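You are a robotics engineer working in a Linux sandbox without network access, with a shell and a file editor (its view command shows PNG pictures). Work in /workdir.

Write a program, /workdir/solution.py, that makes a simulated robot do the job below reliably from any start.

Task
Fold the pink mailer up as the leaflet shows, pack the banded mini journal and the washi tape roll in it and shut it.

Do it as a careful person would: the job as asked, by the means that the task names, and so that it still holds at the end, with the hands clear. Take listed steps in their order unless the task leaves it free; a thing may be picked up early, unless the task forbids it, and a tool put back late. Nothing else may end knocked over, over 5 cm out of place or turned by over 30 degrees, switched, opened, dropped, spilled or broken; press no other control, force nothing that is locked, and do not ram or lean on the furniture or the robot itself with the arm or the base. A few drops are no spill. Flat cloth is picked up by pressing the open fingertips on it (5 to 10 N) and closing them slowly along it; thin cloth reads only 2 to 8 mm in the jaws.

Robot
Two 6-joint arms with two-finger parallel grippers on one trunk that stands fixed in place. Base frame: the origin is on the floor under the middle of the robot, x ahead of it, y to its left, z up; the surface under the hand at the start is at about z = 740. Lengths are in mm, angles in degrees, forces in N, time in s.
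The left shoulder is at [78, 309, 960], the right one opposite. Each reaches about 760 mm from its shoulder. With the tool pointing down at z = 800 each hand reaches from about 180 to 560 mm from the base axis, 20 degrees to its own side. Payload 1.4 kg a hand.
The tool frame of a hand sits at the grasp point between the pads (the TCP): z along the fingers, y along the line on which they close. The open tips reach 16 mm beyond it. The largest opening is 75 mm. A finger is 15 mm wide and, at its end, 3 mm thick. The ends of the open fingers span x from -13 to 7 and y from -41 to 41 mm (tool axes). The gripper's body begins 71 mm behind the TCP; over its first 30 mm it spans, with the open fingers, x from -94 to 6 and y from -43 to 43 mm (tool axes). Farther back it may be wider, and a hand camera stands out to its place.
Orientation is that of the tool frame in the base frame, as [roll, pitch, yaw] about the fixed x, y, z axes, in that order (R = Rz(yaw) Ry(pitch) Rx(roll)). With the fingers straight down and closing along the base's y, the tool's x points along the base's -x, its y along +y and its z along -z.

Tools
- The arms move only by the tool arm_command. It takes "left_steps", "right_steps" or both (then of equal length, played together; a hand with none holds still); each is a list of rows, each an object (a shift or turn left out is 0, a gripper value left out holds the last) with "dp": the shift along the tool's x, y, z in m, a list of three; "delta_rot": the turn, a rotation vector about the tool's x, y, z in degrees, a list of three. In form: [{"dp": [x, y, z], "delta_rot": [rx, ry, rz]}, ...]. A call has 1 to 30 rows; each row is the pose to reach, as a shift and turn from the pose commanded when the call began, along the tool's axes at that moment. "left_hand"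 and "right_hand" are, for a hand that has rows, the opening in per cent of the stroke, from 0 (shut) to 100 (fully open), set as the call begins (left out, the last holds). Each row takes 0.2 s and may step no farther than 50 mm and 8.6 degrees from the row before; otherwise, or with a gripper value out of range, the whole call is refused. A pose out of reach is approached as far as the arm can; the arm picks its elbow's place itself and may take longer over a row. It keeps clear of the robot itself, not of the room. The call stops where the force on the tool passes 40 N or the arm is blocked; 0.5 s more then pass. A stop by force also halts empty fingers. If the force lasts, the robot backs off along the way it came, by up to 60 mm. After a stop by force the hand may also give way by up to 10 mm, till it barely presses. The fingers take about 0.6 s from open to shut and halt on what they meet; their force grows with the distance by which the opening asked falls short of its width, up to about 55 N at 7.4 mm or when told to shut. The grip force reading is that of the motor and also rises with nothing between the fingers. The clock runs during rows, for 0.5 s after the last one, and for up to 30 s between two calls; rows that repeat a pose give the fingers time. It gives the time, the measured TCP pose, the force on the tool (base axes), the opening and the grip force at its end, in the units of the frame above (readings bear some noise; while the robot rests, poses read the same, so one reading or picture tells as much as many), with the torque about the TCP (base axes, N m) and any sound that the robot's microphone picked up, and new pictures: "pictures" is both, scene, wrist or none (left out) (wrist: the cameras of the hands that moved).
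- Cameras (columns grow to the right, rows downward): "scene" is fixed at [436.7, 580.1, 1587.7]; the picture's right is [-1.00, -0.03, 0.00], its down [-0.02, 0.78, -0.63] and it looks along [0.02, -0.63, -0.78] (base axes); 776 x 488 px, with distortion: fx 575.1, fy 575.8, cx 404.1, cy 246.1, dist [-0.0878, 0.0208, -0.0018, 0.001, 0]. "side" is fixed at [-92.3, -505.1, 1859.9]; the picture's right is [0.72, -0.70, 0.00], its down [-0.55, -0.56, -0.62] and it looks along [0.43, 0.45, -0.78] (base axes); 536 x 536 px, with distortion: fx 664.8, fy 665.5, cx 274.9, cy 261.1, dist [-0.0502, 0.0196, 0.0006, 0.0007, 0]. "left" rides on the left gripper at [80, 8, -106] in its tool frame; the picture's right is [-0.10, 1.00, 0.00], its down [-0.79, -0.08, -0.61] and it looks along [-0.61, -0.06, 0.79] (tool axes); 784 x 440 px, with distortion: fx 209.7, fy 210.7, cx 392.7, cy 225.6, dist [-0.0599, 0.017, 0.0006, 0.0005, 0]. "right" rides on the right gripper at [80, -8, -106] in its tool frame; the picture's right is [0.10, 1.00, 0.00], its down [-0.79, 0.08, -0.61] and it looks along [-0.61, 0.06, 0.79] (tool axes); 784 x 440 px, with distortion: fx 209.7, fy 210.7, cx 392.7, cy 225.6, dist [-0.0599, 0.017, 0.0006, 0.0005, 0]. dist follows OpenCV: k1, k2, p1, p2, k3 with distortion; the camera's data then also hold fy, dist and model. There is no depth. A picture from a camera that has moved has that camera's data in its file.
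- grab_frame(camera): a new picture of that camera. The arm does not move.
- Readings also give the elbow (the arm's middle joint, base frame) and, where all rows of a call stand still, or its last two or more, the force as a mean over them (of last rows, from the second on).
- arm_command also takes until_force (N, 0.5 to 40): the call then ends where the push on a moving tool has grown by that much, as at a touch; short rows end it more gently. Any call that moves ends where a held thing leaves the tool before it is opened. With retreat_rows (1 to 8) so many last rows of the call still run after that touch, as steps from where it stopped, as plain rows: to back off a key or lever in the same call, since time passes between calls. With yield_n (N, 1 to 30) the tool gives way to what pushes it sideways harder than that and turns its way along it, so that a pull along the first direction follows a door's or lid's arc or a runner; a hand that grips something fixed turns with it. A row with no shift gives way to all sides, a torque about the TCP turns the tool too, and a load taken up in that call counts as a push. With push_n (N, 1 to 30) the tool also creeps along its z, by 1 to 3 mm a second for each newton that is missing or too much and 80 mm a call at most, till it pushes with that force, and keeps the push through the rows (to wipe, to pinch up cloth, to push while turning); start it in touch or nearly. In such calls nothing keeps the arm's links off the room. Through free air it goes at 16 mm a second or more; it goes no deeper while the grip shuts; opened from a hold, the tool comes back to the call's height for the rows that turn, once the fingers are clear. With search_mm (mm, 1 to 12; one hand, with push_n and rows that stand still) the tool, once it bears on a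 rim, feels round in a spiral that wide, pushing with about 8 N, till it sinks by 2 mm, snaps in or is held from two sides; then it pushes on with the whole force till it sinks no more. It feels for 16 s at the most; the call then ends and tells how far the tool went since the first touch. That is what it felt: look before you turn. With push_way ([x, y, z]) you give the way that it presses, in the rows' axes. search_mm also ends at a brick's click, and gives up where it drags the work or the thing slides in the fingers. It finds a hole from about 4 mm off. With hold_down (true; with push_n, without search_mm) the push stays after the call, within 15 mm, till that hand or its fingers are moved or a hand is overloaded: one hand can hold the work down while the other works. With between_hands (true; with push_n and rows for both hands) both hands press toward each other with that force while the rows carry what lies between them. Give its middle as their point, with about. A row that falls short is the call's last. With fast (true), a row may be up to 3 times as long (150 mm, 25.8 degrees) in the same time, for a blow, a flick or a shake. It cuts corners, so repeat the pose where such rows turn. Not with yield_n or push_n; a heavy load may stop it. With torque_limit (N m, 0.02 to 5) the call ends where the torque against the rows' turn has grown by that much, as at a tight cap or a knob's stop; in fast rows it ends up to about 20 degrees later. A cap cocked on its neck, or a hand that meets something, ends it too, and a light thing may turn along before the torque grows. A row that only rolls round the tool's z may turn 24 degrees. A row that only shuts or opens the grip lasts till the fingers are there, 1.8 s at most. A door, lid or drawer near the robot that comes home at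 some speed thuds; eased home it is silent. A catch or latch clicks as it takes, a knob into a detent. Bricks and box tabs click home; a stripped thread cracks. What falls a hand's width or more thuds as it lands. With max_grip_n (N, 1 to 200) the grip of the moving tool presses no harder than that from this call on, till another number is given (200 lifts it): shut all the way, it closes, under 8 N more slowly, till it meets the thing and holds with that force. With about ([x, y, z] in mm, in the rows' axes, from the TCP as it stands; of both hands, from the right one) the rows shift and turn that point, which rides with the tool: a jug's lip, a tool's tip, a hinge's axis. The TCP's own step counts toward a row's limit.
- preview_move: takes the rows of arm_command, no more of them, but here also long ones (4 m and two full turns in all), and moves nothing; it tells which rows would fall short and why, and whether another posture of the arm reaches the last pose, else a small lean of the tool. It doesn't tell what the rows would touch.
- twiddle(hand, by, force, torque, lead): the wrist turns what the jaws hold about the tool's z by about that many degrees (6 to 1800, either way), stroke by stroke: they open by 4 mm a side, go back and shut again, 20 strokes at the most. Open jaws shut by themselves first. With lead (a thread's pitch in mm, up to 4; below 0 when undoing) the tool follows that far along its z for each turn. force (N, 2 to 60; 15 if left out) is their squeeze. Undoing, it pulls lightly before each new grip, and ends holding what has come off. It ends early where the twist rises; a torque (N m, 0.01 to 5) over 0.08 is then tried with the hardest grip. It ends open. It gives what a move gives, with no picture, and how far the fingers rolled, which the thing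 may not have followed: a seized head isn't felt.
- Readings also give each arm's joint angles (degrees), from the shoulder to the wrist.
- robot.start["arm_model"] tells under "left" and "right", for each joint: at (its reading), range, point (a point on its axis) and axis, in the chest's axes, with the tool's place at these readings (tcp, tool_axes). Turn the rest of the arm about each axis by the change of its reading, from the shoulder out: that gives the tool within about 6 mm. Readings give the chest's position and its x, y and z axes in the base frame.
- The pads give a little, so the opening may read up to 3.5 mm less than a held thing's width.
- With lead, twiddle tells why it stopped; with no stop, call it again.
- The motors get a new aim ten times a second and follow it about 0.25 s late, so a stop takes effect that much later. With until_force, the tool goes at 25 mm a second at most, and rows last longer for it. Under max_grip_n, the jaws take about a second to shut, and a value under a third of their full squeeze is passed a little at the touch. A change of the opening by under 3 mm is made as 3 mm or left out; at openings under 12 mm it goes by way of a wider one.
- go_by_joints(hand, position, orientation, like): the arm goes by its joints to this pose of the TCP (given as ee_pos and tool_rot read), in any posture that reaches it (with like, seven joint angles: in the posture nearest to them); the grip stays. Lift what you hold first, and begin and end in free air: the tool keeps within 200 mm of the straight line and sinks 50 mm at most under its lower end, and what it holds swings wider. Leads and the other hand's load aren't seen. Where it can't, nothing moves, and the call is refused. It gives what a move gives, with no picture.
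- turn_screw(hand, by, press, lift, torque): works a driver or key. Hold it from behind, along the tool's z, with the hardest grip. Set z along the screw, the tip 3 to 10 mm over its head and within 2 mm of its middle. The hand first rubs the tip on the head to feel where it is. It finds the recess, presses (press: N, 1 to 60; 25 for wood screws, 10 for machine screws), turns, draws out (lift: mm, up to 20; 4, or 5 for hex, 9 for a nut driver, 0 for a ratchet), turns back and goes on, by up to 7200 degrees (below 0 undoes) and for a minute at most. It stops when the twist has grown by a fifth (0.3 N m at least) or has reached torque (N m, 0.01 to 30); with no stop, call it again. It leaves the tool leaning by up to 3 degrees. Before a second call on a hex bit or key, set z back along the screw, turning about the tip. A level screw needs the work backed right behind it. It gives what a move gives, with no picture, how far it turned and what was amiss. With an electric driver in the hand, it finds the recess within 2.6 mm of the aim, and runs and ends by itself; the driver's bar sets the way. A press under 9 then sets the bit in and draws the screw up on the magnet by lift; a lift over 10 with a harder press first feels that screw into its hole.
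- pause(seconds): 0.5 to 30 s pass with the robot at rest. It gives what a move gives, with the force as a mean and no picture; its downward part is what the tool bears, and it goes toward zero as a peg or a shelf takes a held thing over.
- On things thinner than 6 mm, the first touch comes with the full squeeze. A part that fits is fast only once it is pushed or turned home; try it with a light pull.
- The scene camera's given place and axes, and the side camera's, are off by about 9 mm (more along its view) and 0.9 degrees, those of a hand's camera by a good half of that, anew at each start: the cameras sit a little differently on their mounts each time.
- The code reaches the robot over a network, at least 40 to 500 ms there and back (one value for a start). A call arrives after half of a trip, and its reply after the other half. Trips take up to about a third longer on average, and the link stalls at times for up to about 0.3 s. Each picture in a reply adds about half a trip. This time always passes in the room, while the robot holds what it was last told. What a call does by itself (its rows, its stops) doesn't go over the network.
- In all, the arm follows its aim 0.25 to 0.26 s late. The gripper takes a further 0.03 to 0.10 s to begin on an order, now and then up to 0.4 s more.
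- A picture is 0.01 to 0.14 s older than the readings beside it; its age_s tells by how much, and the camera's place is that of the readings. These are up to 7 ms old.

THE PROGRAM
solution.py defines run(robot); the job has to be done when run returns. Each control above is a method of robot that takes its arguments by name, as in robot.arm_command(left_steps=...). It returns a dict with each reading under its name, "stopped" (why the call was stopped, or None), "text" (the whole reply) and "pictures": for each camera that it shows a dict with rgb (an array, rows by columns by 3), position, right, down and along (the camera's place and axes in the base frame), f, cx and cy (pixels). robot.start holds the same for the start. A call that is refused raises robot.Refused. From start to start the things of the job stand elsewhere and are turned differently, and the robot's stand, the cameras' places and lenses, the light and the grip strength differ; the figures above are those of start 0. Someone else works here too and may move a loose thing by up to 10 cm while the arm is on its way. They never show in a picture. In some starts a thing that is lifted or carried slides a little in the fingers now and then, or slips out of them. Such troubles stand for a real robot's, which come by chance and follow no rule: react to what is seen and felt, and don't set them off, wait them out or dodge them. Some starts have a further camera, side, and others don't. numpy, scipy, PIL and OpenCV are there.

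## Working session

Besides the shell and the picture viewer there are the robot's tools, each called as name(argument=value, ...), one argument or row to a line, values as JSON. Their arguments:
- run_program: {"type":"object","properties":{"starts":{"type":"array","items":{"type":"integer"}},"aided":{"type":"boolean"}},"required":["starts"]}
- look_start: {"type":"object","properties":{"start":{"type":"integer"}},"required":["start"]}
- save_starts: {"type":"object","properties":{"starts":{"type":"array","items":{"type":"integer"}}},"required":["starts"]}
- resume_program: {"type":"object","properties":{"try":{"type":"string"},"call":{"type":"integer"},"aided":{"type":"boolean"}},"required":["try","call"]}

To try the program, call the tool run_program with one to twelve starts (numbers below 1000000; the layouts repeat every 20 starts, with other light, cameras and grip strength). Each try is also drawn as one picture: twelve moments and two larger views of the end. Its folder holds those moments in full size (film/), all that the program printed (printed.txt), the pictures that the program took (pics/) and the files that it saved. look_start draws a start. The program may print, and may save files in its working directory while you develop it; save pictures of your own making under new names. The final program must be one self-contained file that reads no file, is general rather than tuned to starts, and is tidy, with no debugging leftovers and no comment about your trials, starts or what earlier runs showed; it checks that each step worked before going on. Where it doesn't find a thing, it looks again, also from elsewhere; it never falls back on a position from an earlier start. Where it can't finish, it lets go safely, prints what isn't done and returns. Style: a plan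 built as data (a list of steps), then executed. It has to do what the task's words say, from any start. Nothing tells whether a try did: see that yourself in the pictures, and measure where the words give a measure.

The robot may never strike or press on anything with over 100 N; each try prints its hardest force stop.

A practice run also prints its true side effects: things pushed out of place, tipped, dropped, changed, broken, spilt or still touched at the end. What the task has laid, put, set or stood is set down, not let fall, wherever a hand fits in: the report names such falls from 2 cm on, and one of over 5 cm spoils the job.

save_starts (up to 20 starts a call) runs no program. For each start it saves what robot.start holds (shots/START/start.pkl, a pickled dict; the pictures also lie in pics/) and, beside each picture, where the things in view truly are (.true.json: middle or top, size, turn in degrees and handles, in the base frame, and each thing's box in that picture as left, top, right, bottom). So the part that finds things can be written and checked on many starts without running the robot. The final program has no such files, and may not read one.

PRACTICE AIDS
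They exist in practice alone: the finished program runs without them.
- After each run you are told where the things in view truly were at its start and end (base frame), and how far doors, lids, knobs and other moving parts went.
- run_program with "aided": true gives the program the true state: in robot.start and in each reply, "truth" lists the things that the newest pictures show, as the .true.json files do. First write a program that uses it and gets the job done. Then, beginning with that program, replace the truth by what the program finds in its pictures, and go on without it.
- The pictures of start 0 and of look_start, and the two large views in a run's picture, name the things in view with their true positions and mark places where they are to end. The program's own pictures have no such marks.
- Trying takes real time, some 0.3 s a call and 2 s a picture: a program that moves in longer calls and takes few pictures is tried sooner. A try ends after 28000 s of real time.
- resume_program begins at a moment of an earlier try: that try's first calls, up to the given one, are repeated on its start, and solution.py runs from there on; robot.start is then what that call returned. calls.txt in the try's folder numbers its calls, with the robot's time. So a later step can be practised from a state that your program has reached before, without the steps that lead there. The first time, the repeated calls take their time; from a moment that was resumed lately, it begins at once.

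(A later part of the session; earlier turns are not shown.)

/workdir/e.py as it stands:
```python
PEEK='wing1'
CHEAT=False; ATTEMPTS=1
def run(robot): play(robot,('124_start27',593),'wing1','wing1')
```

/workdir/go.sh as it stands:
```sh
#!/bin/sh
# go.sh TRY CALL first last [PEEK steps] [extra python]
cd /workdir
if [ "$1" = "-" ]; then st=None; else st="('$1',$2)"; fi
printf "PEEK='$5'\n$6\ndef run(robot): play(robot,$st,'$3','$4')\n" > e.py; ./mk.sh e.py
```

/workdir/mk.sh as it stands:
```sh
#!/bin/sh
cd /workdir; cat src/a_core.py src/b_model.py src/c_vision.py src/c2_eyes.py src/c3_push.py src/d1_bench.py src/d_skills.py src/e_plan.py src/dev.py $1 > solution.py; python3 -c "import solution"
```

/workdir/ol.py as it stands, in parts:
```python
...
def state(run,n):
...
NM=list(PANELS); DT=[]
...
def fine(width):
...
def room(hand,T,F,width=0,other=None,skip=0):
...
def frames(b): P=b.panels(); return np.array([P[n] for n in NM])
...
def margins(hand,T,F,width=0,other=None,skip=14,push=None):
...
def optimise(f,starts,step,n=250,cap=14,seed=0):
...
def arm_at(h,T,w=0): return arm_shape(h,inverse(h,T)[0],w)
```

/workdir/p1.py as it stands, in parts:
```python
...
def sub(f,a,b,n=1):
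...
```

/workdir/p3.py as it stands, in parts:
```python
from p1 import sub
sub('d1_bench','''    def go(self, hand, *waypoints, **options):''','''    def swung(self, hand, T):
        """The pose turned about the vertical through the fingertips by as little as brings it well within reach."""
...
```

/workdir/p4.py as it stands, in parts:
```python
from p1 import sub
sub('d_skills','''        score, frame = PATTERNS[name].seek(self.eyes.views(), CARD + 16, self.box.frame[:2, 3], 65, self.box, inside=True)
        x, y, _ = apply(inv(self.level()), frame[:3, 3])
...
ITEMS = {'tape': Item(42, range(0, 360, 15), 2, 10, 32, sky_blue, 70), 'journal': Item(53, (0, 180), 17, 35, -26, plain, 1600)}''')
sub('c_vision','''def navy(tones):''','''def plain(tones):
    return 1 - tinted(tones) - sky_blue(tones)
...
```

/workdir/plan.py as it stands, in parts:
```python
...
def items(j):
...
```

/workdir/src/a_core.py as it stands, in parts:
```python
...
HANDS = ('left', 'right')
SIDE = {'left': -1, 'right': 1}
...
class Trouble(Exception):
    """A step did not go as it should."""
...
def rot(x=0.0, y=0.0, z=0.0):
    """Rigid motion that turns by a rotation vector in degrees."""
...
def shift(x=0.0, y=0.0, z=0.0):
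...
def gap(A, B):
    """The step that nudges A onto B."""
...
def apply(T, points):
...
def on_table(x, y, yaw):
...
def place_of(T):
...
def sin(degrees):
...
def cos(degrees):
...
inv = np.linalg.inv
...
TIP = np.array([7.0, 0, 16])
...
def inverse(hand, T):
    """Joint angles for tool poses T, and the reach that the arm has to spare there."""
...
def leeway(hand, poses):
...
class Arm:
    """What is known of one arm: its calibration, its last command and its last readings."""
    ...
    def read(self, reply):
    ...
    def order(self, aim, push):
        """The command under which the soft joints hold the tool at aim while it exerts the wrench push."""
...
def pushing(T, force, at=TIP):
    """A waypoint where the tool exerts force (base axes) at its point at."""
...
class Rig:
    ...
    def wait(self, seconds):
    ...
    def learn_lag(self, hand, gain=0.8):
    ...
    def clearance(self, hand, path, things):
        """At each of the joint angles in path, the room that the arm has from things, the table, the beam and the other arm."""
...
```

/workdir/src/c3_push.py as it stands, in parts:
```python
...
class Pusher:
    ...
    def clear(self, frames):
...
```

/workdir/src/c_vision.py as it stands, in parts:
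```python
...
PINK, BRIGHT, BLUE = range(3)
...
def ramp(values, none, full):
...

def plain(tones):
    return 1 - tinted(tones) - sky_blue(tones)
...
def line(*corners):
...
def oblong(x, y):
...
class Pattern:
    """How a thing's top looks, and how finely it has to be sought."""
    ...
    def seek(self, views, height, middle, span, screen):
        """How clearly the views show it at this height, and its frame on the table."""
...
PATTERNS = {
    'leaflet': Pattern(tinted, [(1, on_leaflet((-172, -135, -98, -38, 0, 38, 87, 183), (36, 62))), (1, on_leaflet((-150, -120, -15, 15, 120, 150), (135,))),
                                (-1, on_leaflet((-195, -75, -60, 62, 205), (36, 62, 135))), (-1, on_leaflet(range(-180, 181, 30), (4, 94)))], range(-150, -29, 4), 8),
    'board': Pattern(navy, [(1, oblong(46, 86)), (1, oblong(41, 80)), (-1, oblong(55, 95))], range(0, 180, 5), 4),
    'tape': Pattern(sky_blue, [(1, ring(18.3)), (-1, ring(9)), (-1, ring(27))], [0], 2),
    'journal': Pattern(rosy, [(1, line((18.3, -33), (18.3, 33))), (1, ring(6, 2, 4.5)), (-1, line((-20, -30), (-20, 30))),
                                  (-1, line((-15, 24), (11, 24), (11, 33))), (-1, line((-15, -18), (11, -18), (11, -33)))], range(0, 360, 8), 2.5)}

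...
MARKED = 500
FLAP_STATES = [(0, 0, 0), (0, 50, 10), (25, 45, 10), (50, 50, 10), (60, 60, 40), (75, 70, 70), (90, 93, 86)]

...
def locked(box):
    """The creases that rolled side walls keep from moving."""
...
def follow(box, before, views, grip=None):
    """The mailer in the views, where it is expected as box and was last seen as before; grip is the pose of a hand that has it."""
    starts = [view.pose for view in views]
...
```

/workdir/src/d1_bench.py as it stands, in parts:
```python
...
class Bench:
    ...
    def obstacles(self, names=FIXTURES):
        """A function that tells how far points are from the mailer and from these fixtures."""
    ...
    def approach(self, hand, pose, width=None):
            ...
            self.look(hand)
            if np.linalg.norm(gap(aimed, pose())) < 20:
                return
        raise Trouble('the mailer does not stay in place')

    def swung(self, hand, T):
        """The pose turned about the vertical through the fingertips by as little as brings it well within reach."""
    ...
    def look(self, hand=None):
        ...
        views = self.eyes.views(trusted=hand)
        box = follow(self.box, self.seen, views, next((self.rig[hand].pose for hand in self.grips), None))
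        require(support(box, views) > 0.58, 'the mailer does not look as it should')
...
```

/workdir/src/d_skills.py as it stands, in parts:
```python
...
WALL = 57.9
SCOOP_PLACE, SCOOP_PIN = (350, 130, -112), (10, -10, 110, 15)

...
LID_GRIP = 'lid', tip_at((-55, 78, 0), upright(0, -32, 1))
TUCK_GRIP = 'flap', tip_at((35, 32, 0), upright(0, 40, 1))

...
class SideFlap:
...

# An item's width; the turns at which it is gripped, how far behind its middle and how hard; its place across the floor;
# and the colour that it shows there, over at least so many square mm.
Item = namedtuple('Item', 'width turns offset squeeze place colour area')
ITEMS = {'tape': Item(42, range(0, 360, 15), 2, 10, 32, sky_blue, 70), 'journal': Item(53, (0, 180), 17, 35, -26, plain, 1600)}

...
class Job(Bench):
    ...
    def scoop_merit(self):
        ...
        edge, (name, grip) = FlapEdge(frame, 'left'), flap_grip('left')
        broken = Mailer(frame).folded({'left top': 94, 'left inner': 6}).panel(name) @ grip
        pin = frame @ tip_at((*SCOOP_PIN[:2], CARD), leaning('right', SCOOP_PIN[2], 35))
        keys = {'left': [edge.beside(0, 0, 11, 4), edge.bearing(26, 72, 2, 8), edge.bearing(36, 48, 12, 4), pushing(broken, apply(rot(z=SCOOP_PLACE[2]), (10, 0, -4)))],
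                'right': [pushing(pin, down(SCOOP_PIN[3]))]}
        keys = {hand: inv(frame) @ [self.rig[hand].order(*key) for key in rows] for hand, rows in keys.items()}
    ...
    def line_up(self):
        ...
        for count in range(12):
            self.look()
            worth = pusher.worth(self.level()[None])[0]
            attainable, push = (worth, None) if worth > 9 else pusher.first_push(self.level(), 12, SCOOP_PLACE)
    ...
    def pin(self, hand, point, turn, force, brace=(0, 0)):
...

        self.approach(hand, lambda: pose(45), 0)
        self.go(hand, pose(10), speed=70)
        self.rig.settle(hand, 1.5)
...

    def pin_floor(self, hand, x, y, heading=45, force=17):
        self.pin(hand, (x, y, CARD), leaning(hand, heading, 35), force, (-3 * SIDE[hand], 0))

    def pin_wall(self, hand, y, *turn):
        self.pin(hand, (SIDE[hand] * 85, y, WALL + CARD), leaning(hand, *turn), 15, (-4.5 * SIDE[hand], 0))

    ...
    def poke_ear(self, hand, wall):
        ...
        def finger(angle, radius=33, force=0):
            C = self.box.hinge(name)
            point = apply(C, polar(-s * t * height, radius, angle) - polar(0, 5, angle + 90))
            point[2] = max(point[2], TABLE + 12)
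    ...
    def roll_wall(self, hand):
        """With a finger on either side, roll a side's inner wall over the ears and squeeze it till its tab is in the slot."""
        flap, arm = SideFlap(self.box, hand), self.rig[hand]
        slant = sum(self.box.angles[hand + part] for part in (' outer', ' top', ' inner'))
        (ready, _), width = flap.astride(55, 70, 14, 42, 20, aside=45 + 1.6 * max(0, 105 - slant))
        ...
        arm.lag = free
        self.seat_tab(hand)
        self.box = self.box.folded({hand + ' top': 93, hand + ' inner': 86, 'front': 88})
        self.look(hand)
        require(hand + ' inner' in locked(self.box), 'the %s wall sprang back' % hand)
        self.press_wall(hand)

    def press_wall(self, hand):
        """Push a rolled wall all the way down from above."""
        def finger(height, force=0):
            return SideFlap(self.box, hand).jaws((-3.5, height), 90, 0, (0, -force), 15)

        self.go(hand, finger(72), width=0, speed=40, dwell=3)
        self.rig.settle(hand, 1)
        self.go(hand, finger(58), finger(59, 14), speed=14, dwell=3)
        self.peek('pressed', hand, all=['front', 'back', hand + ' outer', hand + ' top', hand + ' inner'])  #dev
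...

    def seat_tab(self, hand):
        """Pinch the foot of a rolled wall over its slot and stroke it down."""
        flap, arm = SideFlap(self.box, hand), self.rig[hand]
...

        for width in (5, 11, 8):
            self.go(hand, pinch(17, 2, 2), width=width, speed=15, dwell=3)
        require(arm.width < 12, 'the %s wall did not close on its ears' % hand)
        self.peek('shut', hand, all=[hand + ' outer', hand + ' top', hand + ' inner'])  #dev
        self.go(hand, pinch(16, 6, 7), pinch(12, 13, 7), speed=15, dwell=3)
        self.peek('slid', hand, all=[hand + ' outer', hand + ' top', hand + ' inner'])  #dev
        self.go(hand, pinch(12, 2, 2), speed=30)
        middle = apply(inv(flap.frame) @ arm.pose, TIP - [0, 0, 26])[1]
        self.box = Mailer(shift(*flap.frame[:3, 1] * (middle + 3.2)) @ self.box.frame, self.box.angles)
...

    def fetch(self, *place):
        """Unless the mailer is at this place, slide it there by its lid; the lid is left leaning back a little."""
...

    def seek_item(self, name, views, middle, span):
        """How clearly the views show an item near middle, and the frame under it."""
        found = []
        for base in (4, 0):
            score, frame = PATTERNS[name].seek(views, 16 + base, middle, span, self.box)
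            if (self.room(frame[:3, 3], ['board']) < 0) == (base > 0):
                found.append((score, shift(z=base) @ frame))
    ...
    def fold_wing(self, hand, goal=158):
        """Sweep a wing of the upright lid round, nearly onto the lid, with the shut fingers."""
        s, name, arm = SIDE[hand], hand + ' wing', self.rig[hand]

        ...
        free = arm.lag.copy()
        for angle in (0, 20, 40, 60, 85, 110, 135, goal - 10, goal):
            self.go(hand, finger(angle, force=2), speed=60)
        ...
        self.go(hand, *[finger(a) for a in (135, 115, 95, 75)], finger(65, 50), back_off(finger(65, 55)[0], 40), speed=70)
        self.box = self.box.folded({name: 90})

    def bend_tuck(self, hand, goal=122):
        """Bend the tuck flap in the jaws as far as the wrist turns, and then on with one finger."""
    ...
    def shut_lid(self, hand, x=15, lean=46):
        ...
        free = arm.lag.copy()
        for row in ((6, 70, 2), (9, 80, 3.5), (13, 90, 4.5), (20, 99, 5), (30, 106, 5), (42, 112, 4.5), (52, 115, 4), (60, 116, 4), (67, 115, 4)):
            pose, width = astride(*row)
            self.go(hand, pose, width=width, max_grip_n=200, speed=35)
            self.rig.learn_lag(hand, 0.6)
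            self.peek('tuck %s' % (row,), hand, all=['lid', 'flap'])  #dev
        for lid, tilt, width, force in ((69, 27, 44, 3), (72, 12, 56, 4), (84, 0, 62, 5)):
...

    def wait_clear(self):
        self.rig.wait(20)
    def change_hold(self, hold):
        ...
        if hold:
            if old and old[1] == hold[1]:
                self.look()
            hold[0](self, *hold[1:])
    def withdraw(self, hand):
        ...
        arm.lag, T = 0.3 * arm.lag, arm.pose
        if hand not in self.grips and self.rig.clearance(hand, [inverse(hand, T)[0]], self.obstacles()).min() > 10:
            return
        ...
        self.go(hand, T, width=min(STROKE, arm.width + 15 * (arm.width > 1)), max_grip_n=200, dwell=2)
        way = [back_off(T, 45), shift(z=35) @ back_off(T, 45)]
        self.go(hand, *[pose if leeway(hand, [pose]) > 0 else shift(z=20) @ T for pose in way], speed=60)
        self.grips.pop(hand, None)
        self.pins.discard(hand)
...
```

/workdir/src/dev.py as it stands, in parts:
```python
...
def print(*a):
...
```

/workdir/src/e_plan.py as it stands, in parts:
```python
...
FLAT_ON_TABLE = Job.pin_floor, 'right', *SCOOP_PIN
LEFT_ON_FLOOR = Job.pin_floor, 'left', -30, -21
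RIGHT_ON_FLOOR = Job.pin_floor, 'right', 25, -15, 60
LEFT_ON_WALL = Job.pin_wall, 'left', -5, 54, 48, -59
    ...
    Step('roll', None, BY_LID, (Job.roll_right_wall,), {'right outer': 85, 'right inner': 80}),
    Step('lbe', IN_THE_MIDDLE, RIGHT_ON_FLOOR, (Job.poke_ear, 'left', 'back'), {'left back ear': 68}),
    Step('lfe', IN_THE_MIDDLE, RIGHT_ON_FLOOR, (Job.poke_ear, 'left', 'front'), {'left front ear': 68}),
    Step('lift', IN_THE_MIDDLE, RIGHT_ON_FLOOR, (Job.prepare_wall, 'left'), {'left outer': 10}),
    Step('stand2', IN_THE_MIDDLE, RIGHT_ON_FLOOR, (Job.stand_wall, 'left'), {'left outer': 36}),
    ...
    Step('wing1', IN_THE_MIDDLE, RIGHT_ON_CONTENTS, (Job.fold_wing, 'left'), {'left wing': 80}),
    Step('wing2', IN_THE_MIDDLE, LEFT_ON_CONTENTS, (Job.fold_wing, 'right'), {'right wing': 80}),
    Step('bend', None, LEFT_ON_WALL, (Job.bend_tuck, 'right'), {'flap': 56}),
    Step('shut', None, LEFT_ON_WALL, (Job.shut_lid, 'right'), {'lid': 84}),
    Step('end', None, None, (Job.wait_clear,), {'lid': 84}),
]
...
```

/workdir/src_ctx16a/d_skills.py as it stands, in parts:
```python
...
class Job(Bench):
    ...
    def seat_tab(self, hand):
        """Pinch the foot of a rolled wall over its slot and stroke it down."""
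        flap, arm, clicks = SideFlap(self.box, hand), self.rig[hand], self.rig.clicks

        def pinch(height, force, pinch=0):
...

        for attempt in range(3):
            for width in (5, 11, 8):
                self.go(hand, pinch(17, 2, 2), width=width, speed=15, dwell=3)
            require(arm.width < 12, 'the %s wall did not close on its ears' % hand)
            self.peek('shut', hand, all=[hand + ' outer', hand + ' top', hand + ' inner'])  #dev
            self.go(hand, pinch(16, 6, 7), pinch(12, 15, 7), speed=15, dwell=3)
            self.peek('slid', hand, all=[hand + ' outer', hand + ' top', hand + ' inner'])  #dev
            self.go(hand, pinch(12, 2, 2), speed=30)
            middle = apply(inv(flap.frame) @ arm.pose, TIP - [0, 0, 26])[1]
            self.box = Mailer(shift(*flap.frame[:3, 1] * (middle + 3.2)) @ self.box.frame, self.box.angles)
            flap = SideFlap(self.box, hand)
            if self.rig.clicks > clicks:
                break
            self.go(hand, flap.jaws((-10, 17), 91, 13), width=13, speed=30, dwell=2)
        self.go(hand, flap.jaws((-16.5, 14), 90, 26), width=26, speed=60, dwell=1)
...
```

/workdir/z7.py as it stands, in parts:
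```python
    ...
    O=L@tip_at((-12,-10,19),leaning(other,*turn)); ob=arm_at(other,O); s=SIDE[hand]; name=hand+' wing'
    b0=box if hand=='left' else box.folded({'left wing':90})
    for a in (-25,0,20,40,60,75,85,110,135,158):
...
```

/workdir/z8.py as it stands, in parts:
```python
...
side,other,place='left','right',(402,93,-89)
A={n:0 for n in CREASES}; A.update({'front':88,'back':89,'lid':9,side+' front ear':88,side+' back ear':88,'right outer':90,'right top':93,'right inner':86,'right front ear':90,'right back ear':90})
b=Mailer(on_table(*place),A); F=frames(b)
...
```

```bash
cd /workdir && cat > z10.py <<'E'
from ol import *
A={n:0 for n in CREASES}; A.update({'front':89,'back':89,'lid':5,'flap':75})
for s in HANDS: A.update({s+' outer':90,s+' top':93,s+' inner':86,s+' front ear':90,s+' back ear':90,s+' wing':95})
rng=np.random.default_rng(0); P=[]
for c in ((405,92,-88),(378,205,-89)):
    for _ in range(200):
        a,r=rng.uniform(0,360),rng.uniform(40,100); P.append((c[0]+r*cos(a),c[1]+r*sin(a),c[2]+rng.uniform(-15,15)))
for hand in HANDS:
  for cam,lean,x in itertools.product((1,-1),(0,15,30,45),(40,-40)):
    g=tip_at((x,35,0),upright(0,lean,cam)); b=Mailer(on_table(405,92,-88),A); T=b.panel('front')@g
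    ok=np.array([leeway(hand,[Mailer(on_table(*p),A).panel('front')@g@shift(z=-k) for k in (0,45)])>2 for p in P])
    F=frames(b); F=F.copy(); F[NM.index('front'),:3,3]+=1000
    if ok[:200].mean()>.6: print(hand,cam,lean,x,ok[:200].mean(),ok[200:].mean(),'card',[round(room(hand,T@shift(z=-k),F,30)[0]) for k in (0,45)],round(leeway(hand,[T])))
# raised pins
for hand,pt,turn,ang in (('right',(32,-13,3),(59,38,0),{'left wing':0,'right wing':0,'flap':0,'lid':9,'left outer':0,'left top':47,'left inner':10}),('right',(-12,-10,19),(80,41,29),{'left wing':0,'right wing':0,'flap':0}),('left',(-12,-10,19),(68,30,31),{'right wing':0,'flap':0}),('left',(-86.5,-5,61),(54,48,-59),{})):
    b=Mailer(on_table(405,92,-88),{**A,**ang}); print(hand,pt,[room(hand,b.frame@tip_at((pt[0],pt[1],z),leaning(hand,*turn)),frames(b),skip=14)[[0,2]].round() for z in np.linspace(pt[2],max(78,pt[2]+45),4)])
T=tip_at((-86.5,-5,61),leaning('left',54,48,-59)); f=fine(0); p=apply(T,f[:,:3]); print('inward',[(z,(p[:,0]+f[:,3])[p[:,2]<z].max().round(1)) for z in (64,70,80,100)])
# lid push
b=Mailer(on_table(402,93,-89),{**A,'left wing':0,'right wing':0,'flap':0,'left outer':17,'left top':47,'left inner':10}); ob=arm_at('right',b.frame@tip_at((29,-11,3),leaning('right',59,38)))
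def f(p):
    r=[]
    for lid,off in ((9,20),(9,3),(-20,3)):
        c=b.folded({'lid':lid}); T=tip_at(apply(c.panel('lid'),(p[0],p[1],off)),rot(z=-89)@leaning('left',*p[2:])); r.append(margins('left',T,frames(c),0,ob,skip=16))
    return np.array(r).ravel()
optimise(f,[(-60,70,46,48,-113),(-60,70,30,40,0),(-60,80,30,50,-60)],np.array([4,5,8,5,12]),120)
E
python3 z10.py
```

```text
left 1 0 40 1.0 1.0 card [13, 8] 44
left 1 0 -40 0.99 0.98 card [2, 8] 41
left 1 15 40 1.0 0.99 card [5, 8] 44
left 1 15 -40 1.0 0.985 card [13, 6] 45
left 1 30 40 1.0 0.915 card [2, 12] 44
left 1 30 -40 1.0 1.0 card [4, 3] 45
left 1 45 40 0.995 0.645 card [3, 12] 41
left 1 45 -40 1.0 0.92 card [3, 2] 45
right -1 0 -40 0.67 0.11 card [14, 8] 18
right -1 15 40 0.65 0.09 card [13, 6] 14
right -1 15 -40 0.95 0.535 card [5, 8] 44
right -1 30 40 0.925 0.49 card [4, 3] 41
right -1 30 -40 1.0 0.87 card [2, 12] 45
right -1 45 40 1.0 0.815 card [3, 2] 44
right -1 45 -40 1.0 0.98 card [3, 12] 45
right (32, -13, 3) [array([ 2., 44.]), array([ 6., 44.]), array([ 2., 44.]), array([-1., 44.])]
right (-12, -10, 19) [array([14., 46.]), array([24., 46.]), array([25., 46.]), array([24., 47.])]
left (-12, -10, 19) [array([10., 47.]), array([13., 48.]), array([23., 48.]), array([30., 49.])]
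left (-86.5, -5, 61) [array([ 9., 25.]), array([17., 25.]), array([16., 25.]), array([16., 25.])]
inward [(64, np.float64(-85.1)), (70, np.float64(-85.1)), (80, np.float64(-85.1)), (100, np.float64(-85.1))]
  15.3 [-77  99  31  40 -52] [ 24.7 197.2  57.7  87.7  78.7  30.1]
  7.1 [ -74   64   36   37 -132] [  9.5 114.   13.  118.5 101.2  23.1]
  -17.9 [-71  78  13  38  23] [-17.8 174.8  59.8  90.6  74.9  11. ]
```

```bash
cd /workdir && cp -r src src_ctx17a && cat p1.py | head -8 && cat > z11.py <<'E'
from ol import *
for hand,place in (('right',(378,200,-88)),('left',(405,92,-88))):
    box,d=state('124_start34',448); arm=Arm.__new__(Arm); arm.__dict__.update(d[hand]); arm.lag=np.zeros(6)
    fl=SideFlap(Mailer(on_table(*place)),hand)
    for f in (13,16,20):
        T,p=fl.jaws((-8,12),91,9,(0,-f),pinch=7); c=arm.order(T,p); T2,p2=fl.jaws((-3.5,59),90,0,(0,-f),15); c2=arm.order(T2,p2); print(hand,f,gap(T,c),round(leeway(hand,[c])),gap(T2,c2)[:3])
E
python3 z11.py
```

```text
import re
def sub(f,a,b,n=1):
    s=open('src/%s.py'%f).read(); assert s.count(a)>=1,(f,a); assert n==0 or s.count(a)==n,(f,a,s.count(a)); open('src/%s.py'%f,'w').write(s.replace(a,b))
right 13 [-35.1 -59.3 -57.3 -10.6  13.5   2.4] 6 [-30.6 -46.  -57.7]
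right 16 [-42.7 -68.  -67.3 -12.2  15.3   2.4] 5 [-37.8 -53.9 -68.4]
right 20 [-52.8 -79.8 -79.8 -14.3  17.5   2.3] 4 [-47.3 -64.7 -81.9]
left 13 [-60.9  20.5 -29.7   4.7  10.2  -2.2] 3 [-57.2  12.2 -32.4]
left 16 [-73.4  25.7 -35.    5.6  12.9  -2.4] 0 [-69.7  17.2 -38.7]
left 20 [-89.9  32.5 -41.1   6.8  16.4  -2.5] -4 [-86.3  23.8 -46. ]
```

```bash
cd /workdir && cat > p2.py <<'E'
from p1 import sub
S='d_skills'
# seat and check by the click
sub(S,'''        self.seat_tab(hand)
        self.box = self.box.folded({hand + ' top': 93, hand + ' inner': 86, 'front': 88})
        self.look(hand)
        require(hand + ' inner' in locked(self.box), 'the %s wall sprang back' % hand)
        self.press_wall(hand)
''','''        for attempt in range(3):
            if attempt:
                flap = SideFlap(self.box, hand)
                self.go(hand, flap.jaws((-16.5, 75), 90, 26, ahead=28), width=26, dwell=2)
                self.go(hand, flap.jaws((-16.5, 16), 90, 26), speed=50)
            self.seat_tab(hand, clicks)
            self.box = self.box.folded({hand + ' top': 93, hand + ' inner': 86, 'front': 88})
            self.look(hand)
            require(hand + ' inner' in locked(self.box), 'the %s wall sprang back' % hand)
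            self.press_wall(hand)
            if self.rig.clicks > clicks:
                return
        raise Trouble('the %s tab did not click home' % hand)
''')
sub(S,'''        flap, arm = SideFlap(self.box, hand), self.rig[hand]
        slant =''','''        flap, arm, clicks = SideFlap(self.box, hand), self.rig[hand], self.rig.clicks
        slant =''')
sub(S,'''    def seat_tab(self, hand):
        """Pinch the foot of a rolled wall over its slot and stroke it down."""''','''    def seat_tab(self, hand, clicks):
        """Pinch the foot of a rolled wall over its slot and stroke it down; with no new click, once more in a lighter pinch."""''')
sub(S,'''        for width in (5, 11, 8):
            self.go(hand, pinch(17, 2, 2), width=width, speed=15, dwell=3)
        require(arm.width < 12, 'the %s wall did not close on its ears' % hand)
        self.peek('shut', hand, all=[hand + ' outer', hand + ' top', hand + ' inner'])  #dev
        self.go(hand, pinch(16, 6, 7), pinch(12, 13, 7), speed=15, dwell=3)
        self.peek('slid', hand, all=[hand + ' outer', hand + ' top', hand + ' inner'])  #dev
        self.go(hand, pinch(12, 2, 2), speed=30)
''','''        for widths in ((5, 11, 8), (12.5, 9)):
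            for width in widths:
                self.go(hand, pinch(17, 2, 2), width=width, speed=15, dwell=3)
                print('  pinch', width, arm.width, self.rig.reply[hand + '_finger_force'])  #dev
            require(arm.width < 12, 'the %s wall did not close on its ears' % hand)
            self.peek('shut', hand, all=[hand + ' outer', hand + ' top', hand + ' inner'])  #dev
            self.go(hand, pinch(16, 6, 7), pinch(12, 13.5, 7), speed=15, dwell=3)
            self.peek('slid', hand, all=[hand + ' outer', hand + ' top', hand + ' inner'])  #dev
            self.go(hand, pinch(12, 2, 2), speed=30)
            if self.rig.clicks > clicks:
                break
''')
sub(S,"self.go(hand, finger(58), finger(59, 14), speed=14, dwell=3)","self.go(hand, finger(58), self.bearing_down(hand, finger(59), 16.5), speed=14, dwell=3)")
sub(S,'''        def finger(height, force=0):
            return SideFlap(self.box, hand).jaws((-3.5, height), 90, 0, (0, -force), 15)
''','''        def finger(height):
            return SideFlap(self.box, hand).jaws((-3.5, height), 90, 0, ahead=15)[0]
''')
# pins
sub(S,'''        self.approach(hand, lambda: pose(45), 0)
        self.go(hand, pose(10), speed=70)''','''        self.approach(hand, lambda: back_off(pose(45), 38), 0)
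        self.go(hand, pose(45), pose(10), speed=70)''')
sub(S,'''    def pin_floor(self, hand, x, y, heading=45, force=17):
        self.pin(hand, (x, y, CARD), leaning(hand, heading, 35), force, (-3 * SIDE[hand], 0))''','''    def pin_floor(self, hand, x, y, heading, lean=35, force=17):
        self.pin(hand, (x, y, CARD), leaning(hand, heading, lean), force, (-3 * SIDE[hand], 0))''')
sub(S,"(350, 130, -112), (10, -10, 110, 15)","(350, 130, -112), (10, -10, 110, 35, 15)")
sub(S,"leaning('right', SCOOP_PIN[2], 35))","leaning('right', *SCOOP_PIN[2:4]))")
sub(S,"down(SCOOP_PIN[3])","down(SCOOP_PIN[4])")
sub('e_plan',"'left', -30, -21\n","'left', -30, -21, 45\n")
sub('e_plan',"'right', 25, -15, 60","'right', 33, -15, 57, 37")
sub(S,"(SIDE[hand] * 85, y, WALL + CARD), leaning(hand, *turn), 15, (-4.5 * SIDE[hand], 0))","(SIDE[hand] * 86, y, WALL + CARD), leaning(hand, *turn), 15, (-2.5 * SIDE[hand], 0))")
# fetch
sub(S,"TUCK_GRIP = ","FRONT_GRIP = 'front', tip_at((40, 35, 0), upright(0, 8, 1))\nTUCK_GRIP = ")
a=open('src/d_skills.py').read(); i=a.index('    def fetch('); j=a.index('    def seek_item')
a=a[:i]+'''    def take_front(self, hand):
        self.bite(hand, *FRONT_GRIP, 34)

    def fetch(self, *place):
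        """Unless the mailer is at this place, slide it there by its front wall, or by its lid if that is in the hand."""
        off = gap(self.box.frame, self.stand(self.box, *place).frame)
        if np.linalg.norm(off[:2]) < 25 and abs(off[5]) < 7:
            return
        if 'left' not in self.grips or self.grips['left'][0] != 'lid':
            self.change_hold((Job.take_front, 'left'))
        self.park('right')
        self.bring(self.stand(self.box, *place), press=-1)
        self.look()
        self.rig.learn_lag('left')
        self.bring(self.stand(self.box, *place), press=-1)
        self.rig['left'].lag *= 0.3
        self.bring(self.box, press=4)

    def lean_lid(self, hand):
        """Push the lid back a little, so that its wing is out of a side flap's way."""
        def finger(angle, off, force=0):
            P = self.box.folded({'lid': angle}).panel('lid')
            turn = rot(z=place_of(self.box.frame)[2]) @ leaning(hand, 31, 40, -52)
            return pushing(tip_at(apply(P, (68 * SIDE[hand], 85, off)), turn), P[:3, 2] * -force)

        rest = self.box.angles['lid']
        self.reach(hand, finger(rest, 25)[0], 0)
        self.go(hand, finger(rest, 8), finger(-12, 3, 1), speed=50)
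        self.rig.learn_lag(hand, 0.6)
        self.go(hand, finger(-18, 3, 1), speed=30, dwell=5)
        self.peek('leant', hand, all=['back', 'lid'])  #dev
        self.go(hand, finger(rest, 25), speed=50)
        self.box = self.box.folded({'lid': -5})
        self.look(hand)
        require(self.box.angles['back'] + self.box.angles['lid'] < 94, 'the lid still leans over the floor')

'''+a[j:]
open('src/d_skills.py','w').write(a)
sub('e_plan',"    Step('lbe',","    Step('lean', IN_THE_MIDDLE, RIGHT_ON_FLOOR, (Job.lean_lid, 'left'), {}),\n    Step('lbe',")
sub(S,'''            if old and old[1] == hold[1]:
                self.look()''','''            if old:
                self.look()''')
sub('d1_bench','''        box = follow(self.box, self.seen, views, next((self.rig[hand].pose for hand in self.grips), None))''','''        aloft = (self.rig[hand].pose for hand, (name, _) in self.grips.items() if name not in ('lid', 'front'))
        box = follow(self.box, self.seen, views, next(aloft, None))''')
sub('c_vision',"grip is the pose of a hand that has it.","grip is the pose of a hand that has it aloft.")
sub('c_vision',"(50, 50, 10), (60, 60, 40), (75, 70, 70)","(50, 50, 10), (52, 55, 63), (75, 70, 70)")
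sub('d1_bench','''            if np.linalg.norm(gap(aimed, pose())) < 20:
                return
''','''            if np.linalg.norm(gap(aimed, pose())) < 20:
                return
            self.draw_back(hand)
            self.look(hand)
''')
sub('d1_bench','''    def swung(self''','''    def clear(self, hand):
        return self.rig.clearance(hand, [inverse(hand, self.rig[hand].pose)[0]], self.obstacles()).min() > 10

    def draw_back(self, hand):
        T = self.rig[hand].pose
        way = [back_off(T, 45), shift(z=35) @ back_off(T, 45)]
        self.go(hand, *[pose if leeway(hand, [pose]) > 0 else shift(z=20) @ T for pose in way], speed=60)

    def swung(self''')
sub('d1_bench','''            self.draw_back(hand)
            self.look(hand)
''','''            if not self.clear(hand):
                self.draw_back(hand)
                self.look(hand)
''')
sub(S,"if hand not in self.grips and self.rig.clearance(hand, [inverse(hand, T)[0]], self.obstacles()).min() > 10:","if hand not in self.grips and self.clear(hand):")
sub(S,'''        way = [back_off(T, 45), shift(z=35) @ back_off(T, 45)]
        self.go(hand, *[pose if leeway(hand, [pose]) > 0 else shift(z=20) @ T for pose in way], speed=60)
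''','''        self.draw_back(hand)
''')
# items
sub(S,"Item(42, range(0, 360, 15), 2, 10, 32, sky_blue, 70), 'journal': Item(53, (0, 180), 17, 35, -26, plain, 1600)}","Item(['tape'], 42, range(0, 360, 15), 5, 10, 32, sky_blue, 70),\n         'journal': Item(['cover', 'back cover'], 53, (0, 180), 23, 35, -26, plain, 1600)}")
sub(S,"'width turns offset","'faces width turns offset")
sub(S,"# An item's width; the turns","# An item's faces and width; the turns")
sub(S,'''        found = []
        for base in (4, 0):
            score, frame = PATTERNS[name].seek(views, 16 + base, middle, span, self.box)
            if (self.room(frame[:3, 3], ['board']) < 0) == (base > 0):''','''        found, off_mailer = [], self.obstacles([])
        for face, base in product(ITEMS[name].faces, (4, 0)):
            score, frame = PATTERNS[face].seek(views, 16 + base, middle, span, self.box)
            if (self.room(frame[:3, 3], ['board']) < 0) == (base > 0) and off_mailer(frame[:3, 3]) > 18:''')
sub('c_vision','''    'journal': Pattern(rosy,''','''    'back cover': Pattern(green, [(1, oblong(11, 31)), (1, line((-22, -33), (-22, 33))), (-1, line((18.3, -33), (18.3, 33))),
                                  (-1, line((-20, -43), (20, -43))), (-1, line((-20, 43), (20, 43)))], range(0, 360, 8), 2.5),
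    'cover': Pattern(rosy,''')
sub('c_vision',"                                  (-1, line((-15, 24)","                            (-1, line((-15, 24)")
sub('c_vision','''def plain(''','''def green(tones):
    return ramp(tones[..., PINK], -0.03, -0.07)


def plain(''')
# wings
sub(S,'''            C = self.box.hinge(name)
            turn = rot(z=place_of(self.box.frame)[2]) @ leaning(hand, *[np.interp(angle, (0, 80, 155)''','''            C = self.box.folded({'lid': np.interp(angle, (-25, 40, 70, 120), (rest, 12, 11, 3)) if force or angle < 0 else 3}).hinge(name)
            turn = rot(z=place_of(self.box.frame)[2]) @ leaning(hand, *[np.interp(angle, (0, 80, 155)''')
sub(S,"s, name, arm = SIDE[hand], hand + ' wing', self.rig[hand]","s, name, arm, rest = SIDE[hand], hand + ' wing', self.rig[hand], self.box.angles['lid']")
sub(S,"for angle in (0, 20, 40, 60, 85, 110, 135, goal - 10, goal):","for angle in (0, 20, 40, 55, 70, 88, 110, 135, goal - 10, goal):")
sub(S,"self.box = self.box.folded({name: 90})\n\n    def bend","self.box = self.box.folded({name: 90, 'lid': 3})\n\n    def bend")
sub(S,'"""Sweep a wing of the upright lid round, nearly onto the lid, with the shut fingers."""','"""Sweep a wing round, nearly onto the lid, with the shut fingers; the upright lid comes along a little."""')
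# shut
sub(S,'''        for row in ((6, 70, 2), (9, 80, 3.5), (13, 90, 4.5), (20, 99, 5), (30, 106, 5), (42, 112, 4.5), (52, 115, 4), (60, 116, 4), (67, 115, 4)):
            pose, width = astride(*row)''','''        for lid, *row in ((6, 70, 2), (9, 80, 3.5), (13, 90, 4.5), (20, 99, 5), (30, 106, 5), (42, 112, 4.5), (52, 115, 4), (60, 116, 4), (67, 115, 4)):
            pose, width = astride(max(lid, rest['lid']), *row)''')
sub(S,"self.peek('tuck %s' % (row,)","self.peek('tuck %s' % ((lid, *row),)")
sub(S,'''    def wait_clear(self):''','''    def press_lid(self, hand):
        """Press the lid home near its front edge."""
        self.pin(hand, (10, -28, WALL + CARD), leaning(hand, 60, 30), 12)
        self.rig.wait(15)
        proud = apply(inv(self.level()) @ self.rig[hand].pose, TIP)[2] - WALL - CARD
        print('  proud %.1f' % proud)  #dev
        self.unpin(hand)
        self.box = self.box.folded({'lid': 90, 'flap': 90})
        require(proud < 7, 'something keeps the lid from shutting')

    def wait_clear(self):''')
sub('e_plan',"""(Job.shut_lid, 'right'), {'lid': 84}),
""","""(Job.shut_lid, 'right'), {'lid': 74}),
    Step('press', None, None, (Job.press_lid, 'right'), {'lid': 84}),
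""")
sub('e_plan',"Step('bend', None,","Step('bend', IN_THE_MIDDLE,")
sub('e_plan',"Step('shut', None,","Step('shut', IN_THE_MIDDLE,")
E
python3 p2.py && grep -n "PATTERNS\[" src/*.py | grep -v old_ | cut -c1-140
```

```text
src/d1_bench.py:140:        score, frame = PATTERNS['leaflet'].seek(views, 0, (660, 150), 200, self.box)
src/d1_bench.py:167:        self.fixtures['board'] = self.spot('order board', lambda views: PATTERNS['board'].seek(views, 4, (400, -150), 26
src/d_skills.py:562:            score, frame = PATTERNS[face].seek(views, 16 + base, middle, span, self.box)
```

```bash
cd /workdir && python3 - <<'E'
from p1 import sub
sub('d_skills',"if np.linalg.norm(off[:2]) < 25 and abs(off[5]) < 7:","if np.linalg.norm(off[:2]) < 25 and abs(off[5]) < 7 or self.box.angles['lid'] > 30:")
E
cat > x9.py <<'E'
from vlib import *
for run,n in (('124_start35',654),('124_start35',697),('124_start27',551)):
    d=load('runs/%s/look_%04d.pkl'%(run,n)); V=d['views']()
    for face in ('cover','back cover'):
        t=time.time(); s,F=PATTERNS[face].seek(V,16,(380,-110),200,d['prior']); print(run,n,face,round(s,2),place_of(F),round(time.time()-t,1))
E
python3 x9.py; ./go.sh - 0 survey end "roll roll2 lean shut wing1" "CHEAT=False"
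```

```text
124_start35 654 cover 0.54 [351.5  20.5  38.5] 0.6
124_start35 654 back cover 1.26 [400.5 -54.  -98. ] 0.5
124_start35 697 cover 0.95 [366.  -18.5  72. ] 0.5
124_start35 697 back cover 1.39 [400.  -52.5 -94.5] 0.6
124_start27 551 cover 1.05 [ 489. -198.  176.] 0.6
124_start27 551 back cover 0.25 [ 373.5   10.5 -105.5] 0.6
```

```bash
cd /workdir; ls; wc -l src/*; cat go.sh mk.sh; tail -5 solution.py
```

```text
D2.pkl
a2.py
a2b.py
a3.py
box.py
c1.py
c2.py
c3.py
c4.py
c5.py
cal0.pkl
cal13.pkl
common.py
dry.py
e.py
e1.py
e10.py
e11.py
e12.py
e13.py
e14.py
e15.py
e16.py
e17.py
e18.py
e19.py
e2.py
e20.py
e21.py
e22.py
e23.py
e24.py
e25.py
e26.py
e27.py
e28.py
e29.py
e3.py
e30.py
e31.py
e32.py
e33.py
e34.py
e35.py
e36.py
e37.py
e4.py
e5.py
e6.py
e7.py
e8.py
e9.py
err0.pkl
err13.pkl
explib.py
feas.py
feas2.py
g1.py
geo.py
go.sh
guardS.pkl
kin.py
l1.py
l10.py
l2.py
l3.py
l4.py
l5.py
l6.py
l7.py
l8.py
l9.py
lay.py
layouts.pkl
lib0.py
mk.sh
mont.py
o1.py
o10.py
o11.py
o2.py
o3.py
o4.py
o5.py
o6.py
o7.py
o8.py
o9.py
ol.py
opt.py
p1.py
p2.py
p3.py
p4.py
pics
plan.py
prof.py
r.py
rect.py
runs
s1.py
s10.py
s11.py
s12.py
s13.py
s14.py
s15.py
s16.py
s17.py
s18.py
s19.py
s2.py
s20.py
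s21.py
s22.py
s3.py
s4.py
s5.py
s6.py
s7.py
s8.py
s9.py
scan.py
scoopkeys.pkl
shots
solution.py
src
src_ctx12
src_ctx13a
src_ctx14a
src_ctx15a
src_ctx16a
src_ctx17a
src_ctx7
src_ctx9
start0
t1.py
t2.py
t3.py
t4.py
v
v1.py
vis0.py
vlib.py
w1.py
w2.py
w3.py
w4.py
w5.py
w6.py
x1.py
x2.py
x3.py
x4.py
x5.py
x6.py
x7.py
x8.py
x9.py
xl.py
y1.py
y2.py
y3.py
z1.py
z10.py
z11.py
z2.py
z3.py
z4.py
z5.py
z6.py
z7.py
z8.py
z9.py
   401 src/a_core.py
   128 src/b_model.py
    92 src/c2_eyes.py
    76 src/c3_push.py
   418 src/c_vision.py
   171 src/d1_bench.py
   795 src/d_skills.py
   106 src/dev.py
    94 src/e_plan.py
    19 src/old_nick.py
    44 src/old_pry.py
   212 src/old_skills4.py
  2556 total
#!/bin/sh
# go.sh TRY CALL first last [PEEK steps] [extra python]
cd /workdir
if [ "$1" = "-" ]; then st=None; else st="('$1',$2)"; fi
printf "PEEK='$5'\n$6\ndef run(robot): play(robot,$st,'$3','$4')\n" > e.py; ./mk.sh e.py
#!/bin/sh
cd /workdir; cat src/a_core.py src/b_model.py src/c_vision.py src/c2_eyes.py src/c3_push.py src/d1_bench.py src/d_skills.py src/e_plan.py src/dev.py $1 > solution.py; python3 -c "import solution"
        print(traceback.format_exc()[-900:]); builtins.print('CRASH',j.step,j.rig.robot.n,repr(e)[:80]); j.eyes.views()
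def SETUP(j): pass
PEEK='roll roll2 lean shut wing1'
CHEAT=False
def run(robot): play(robot,None,'survey','end')
```

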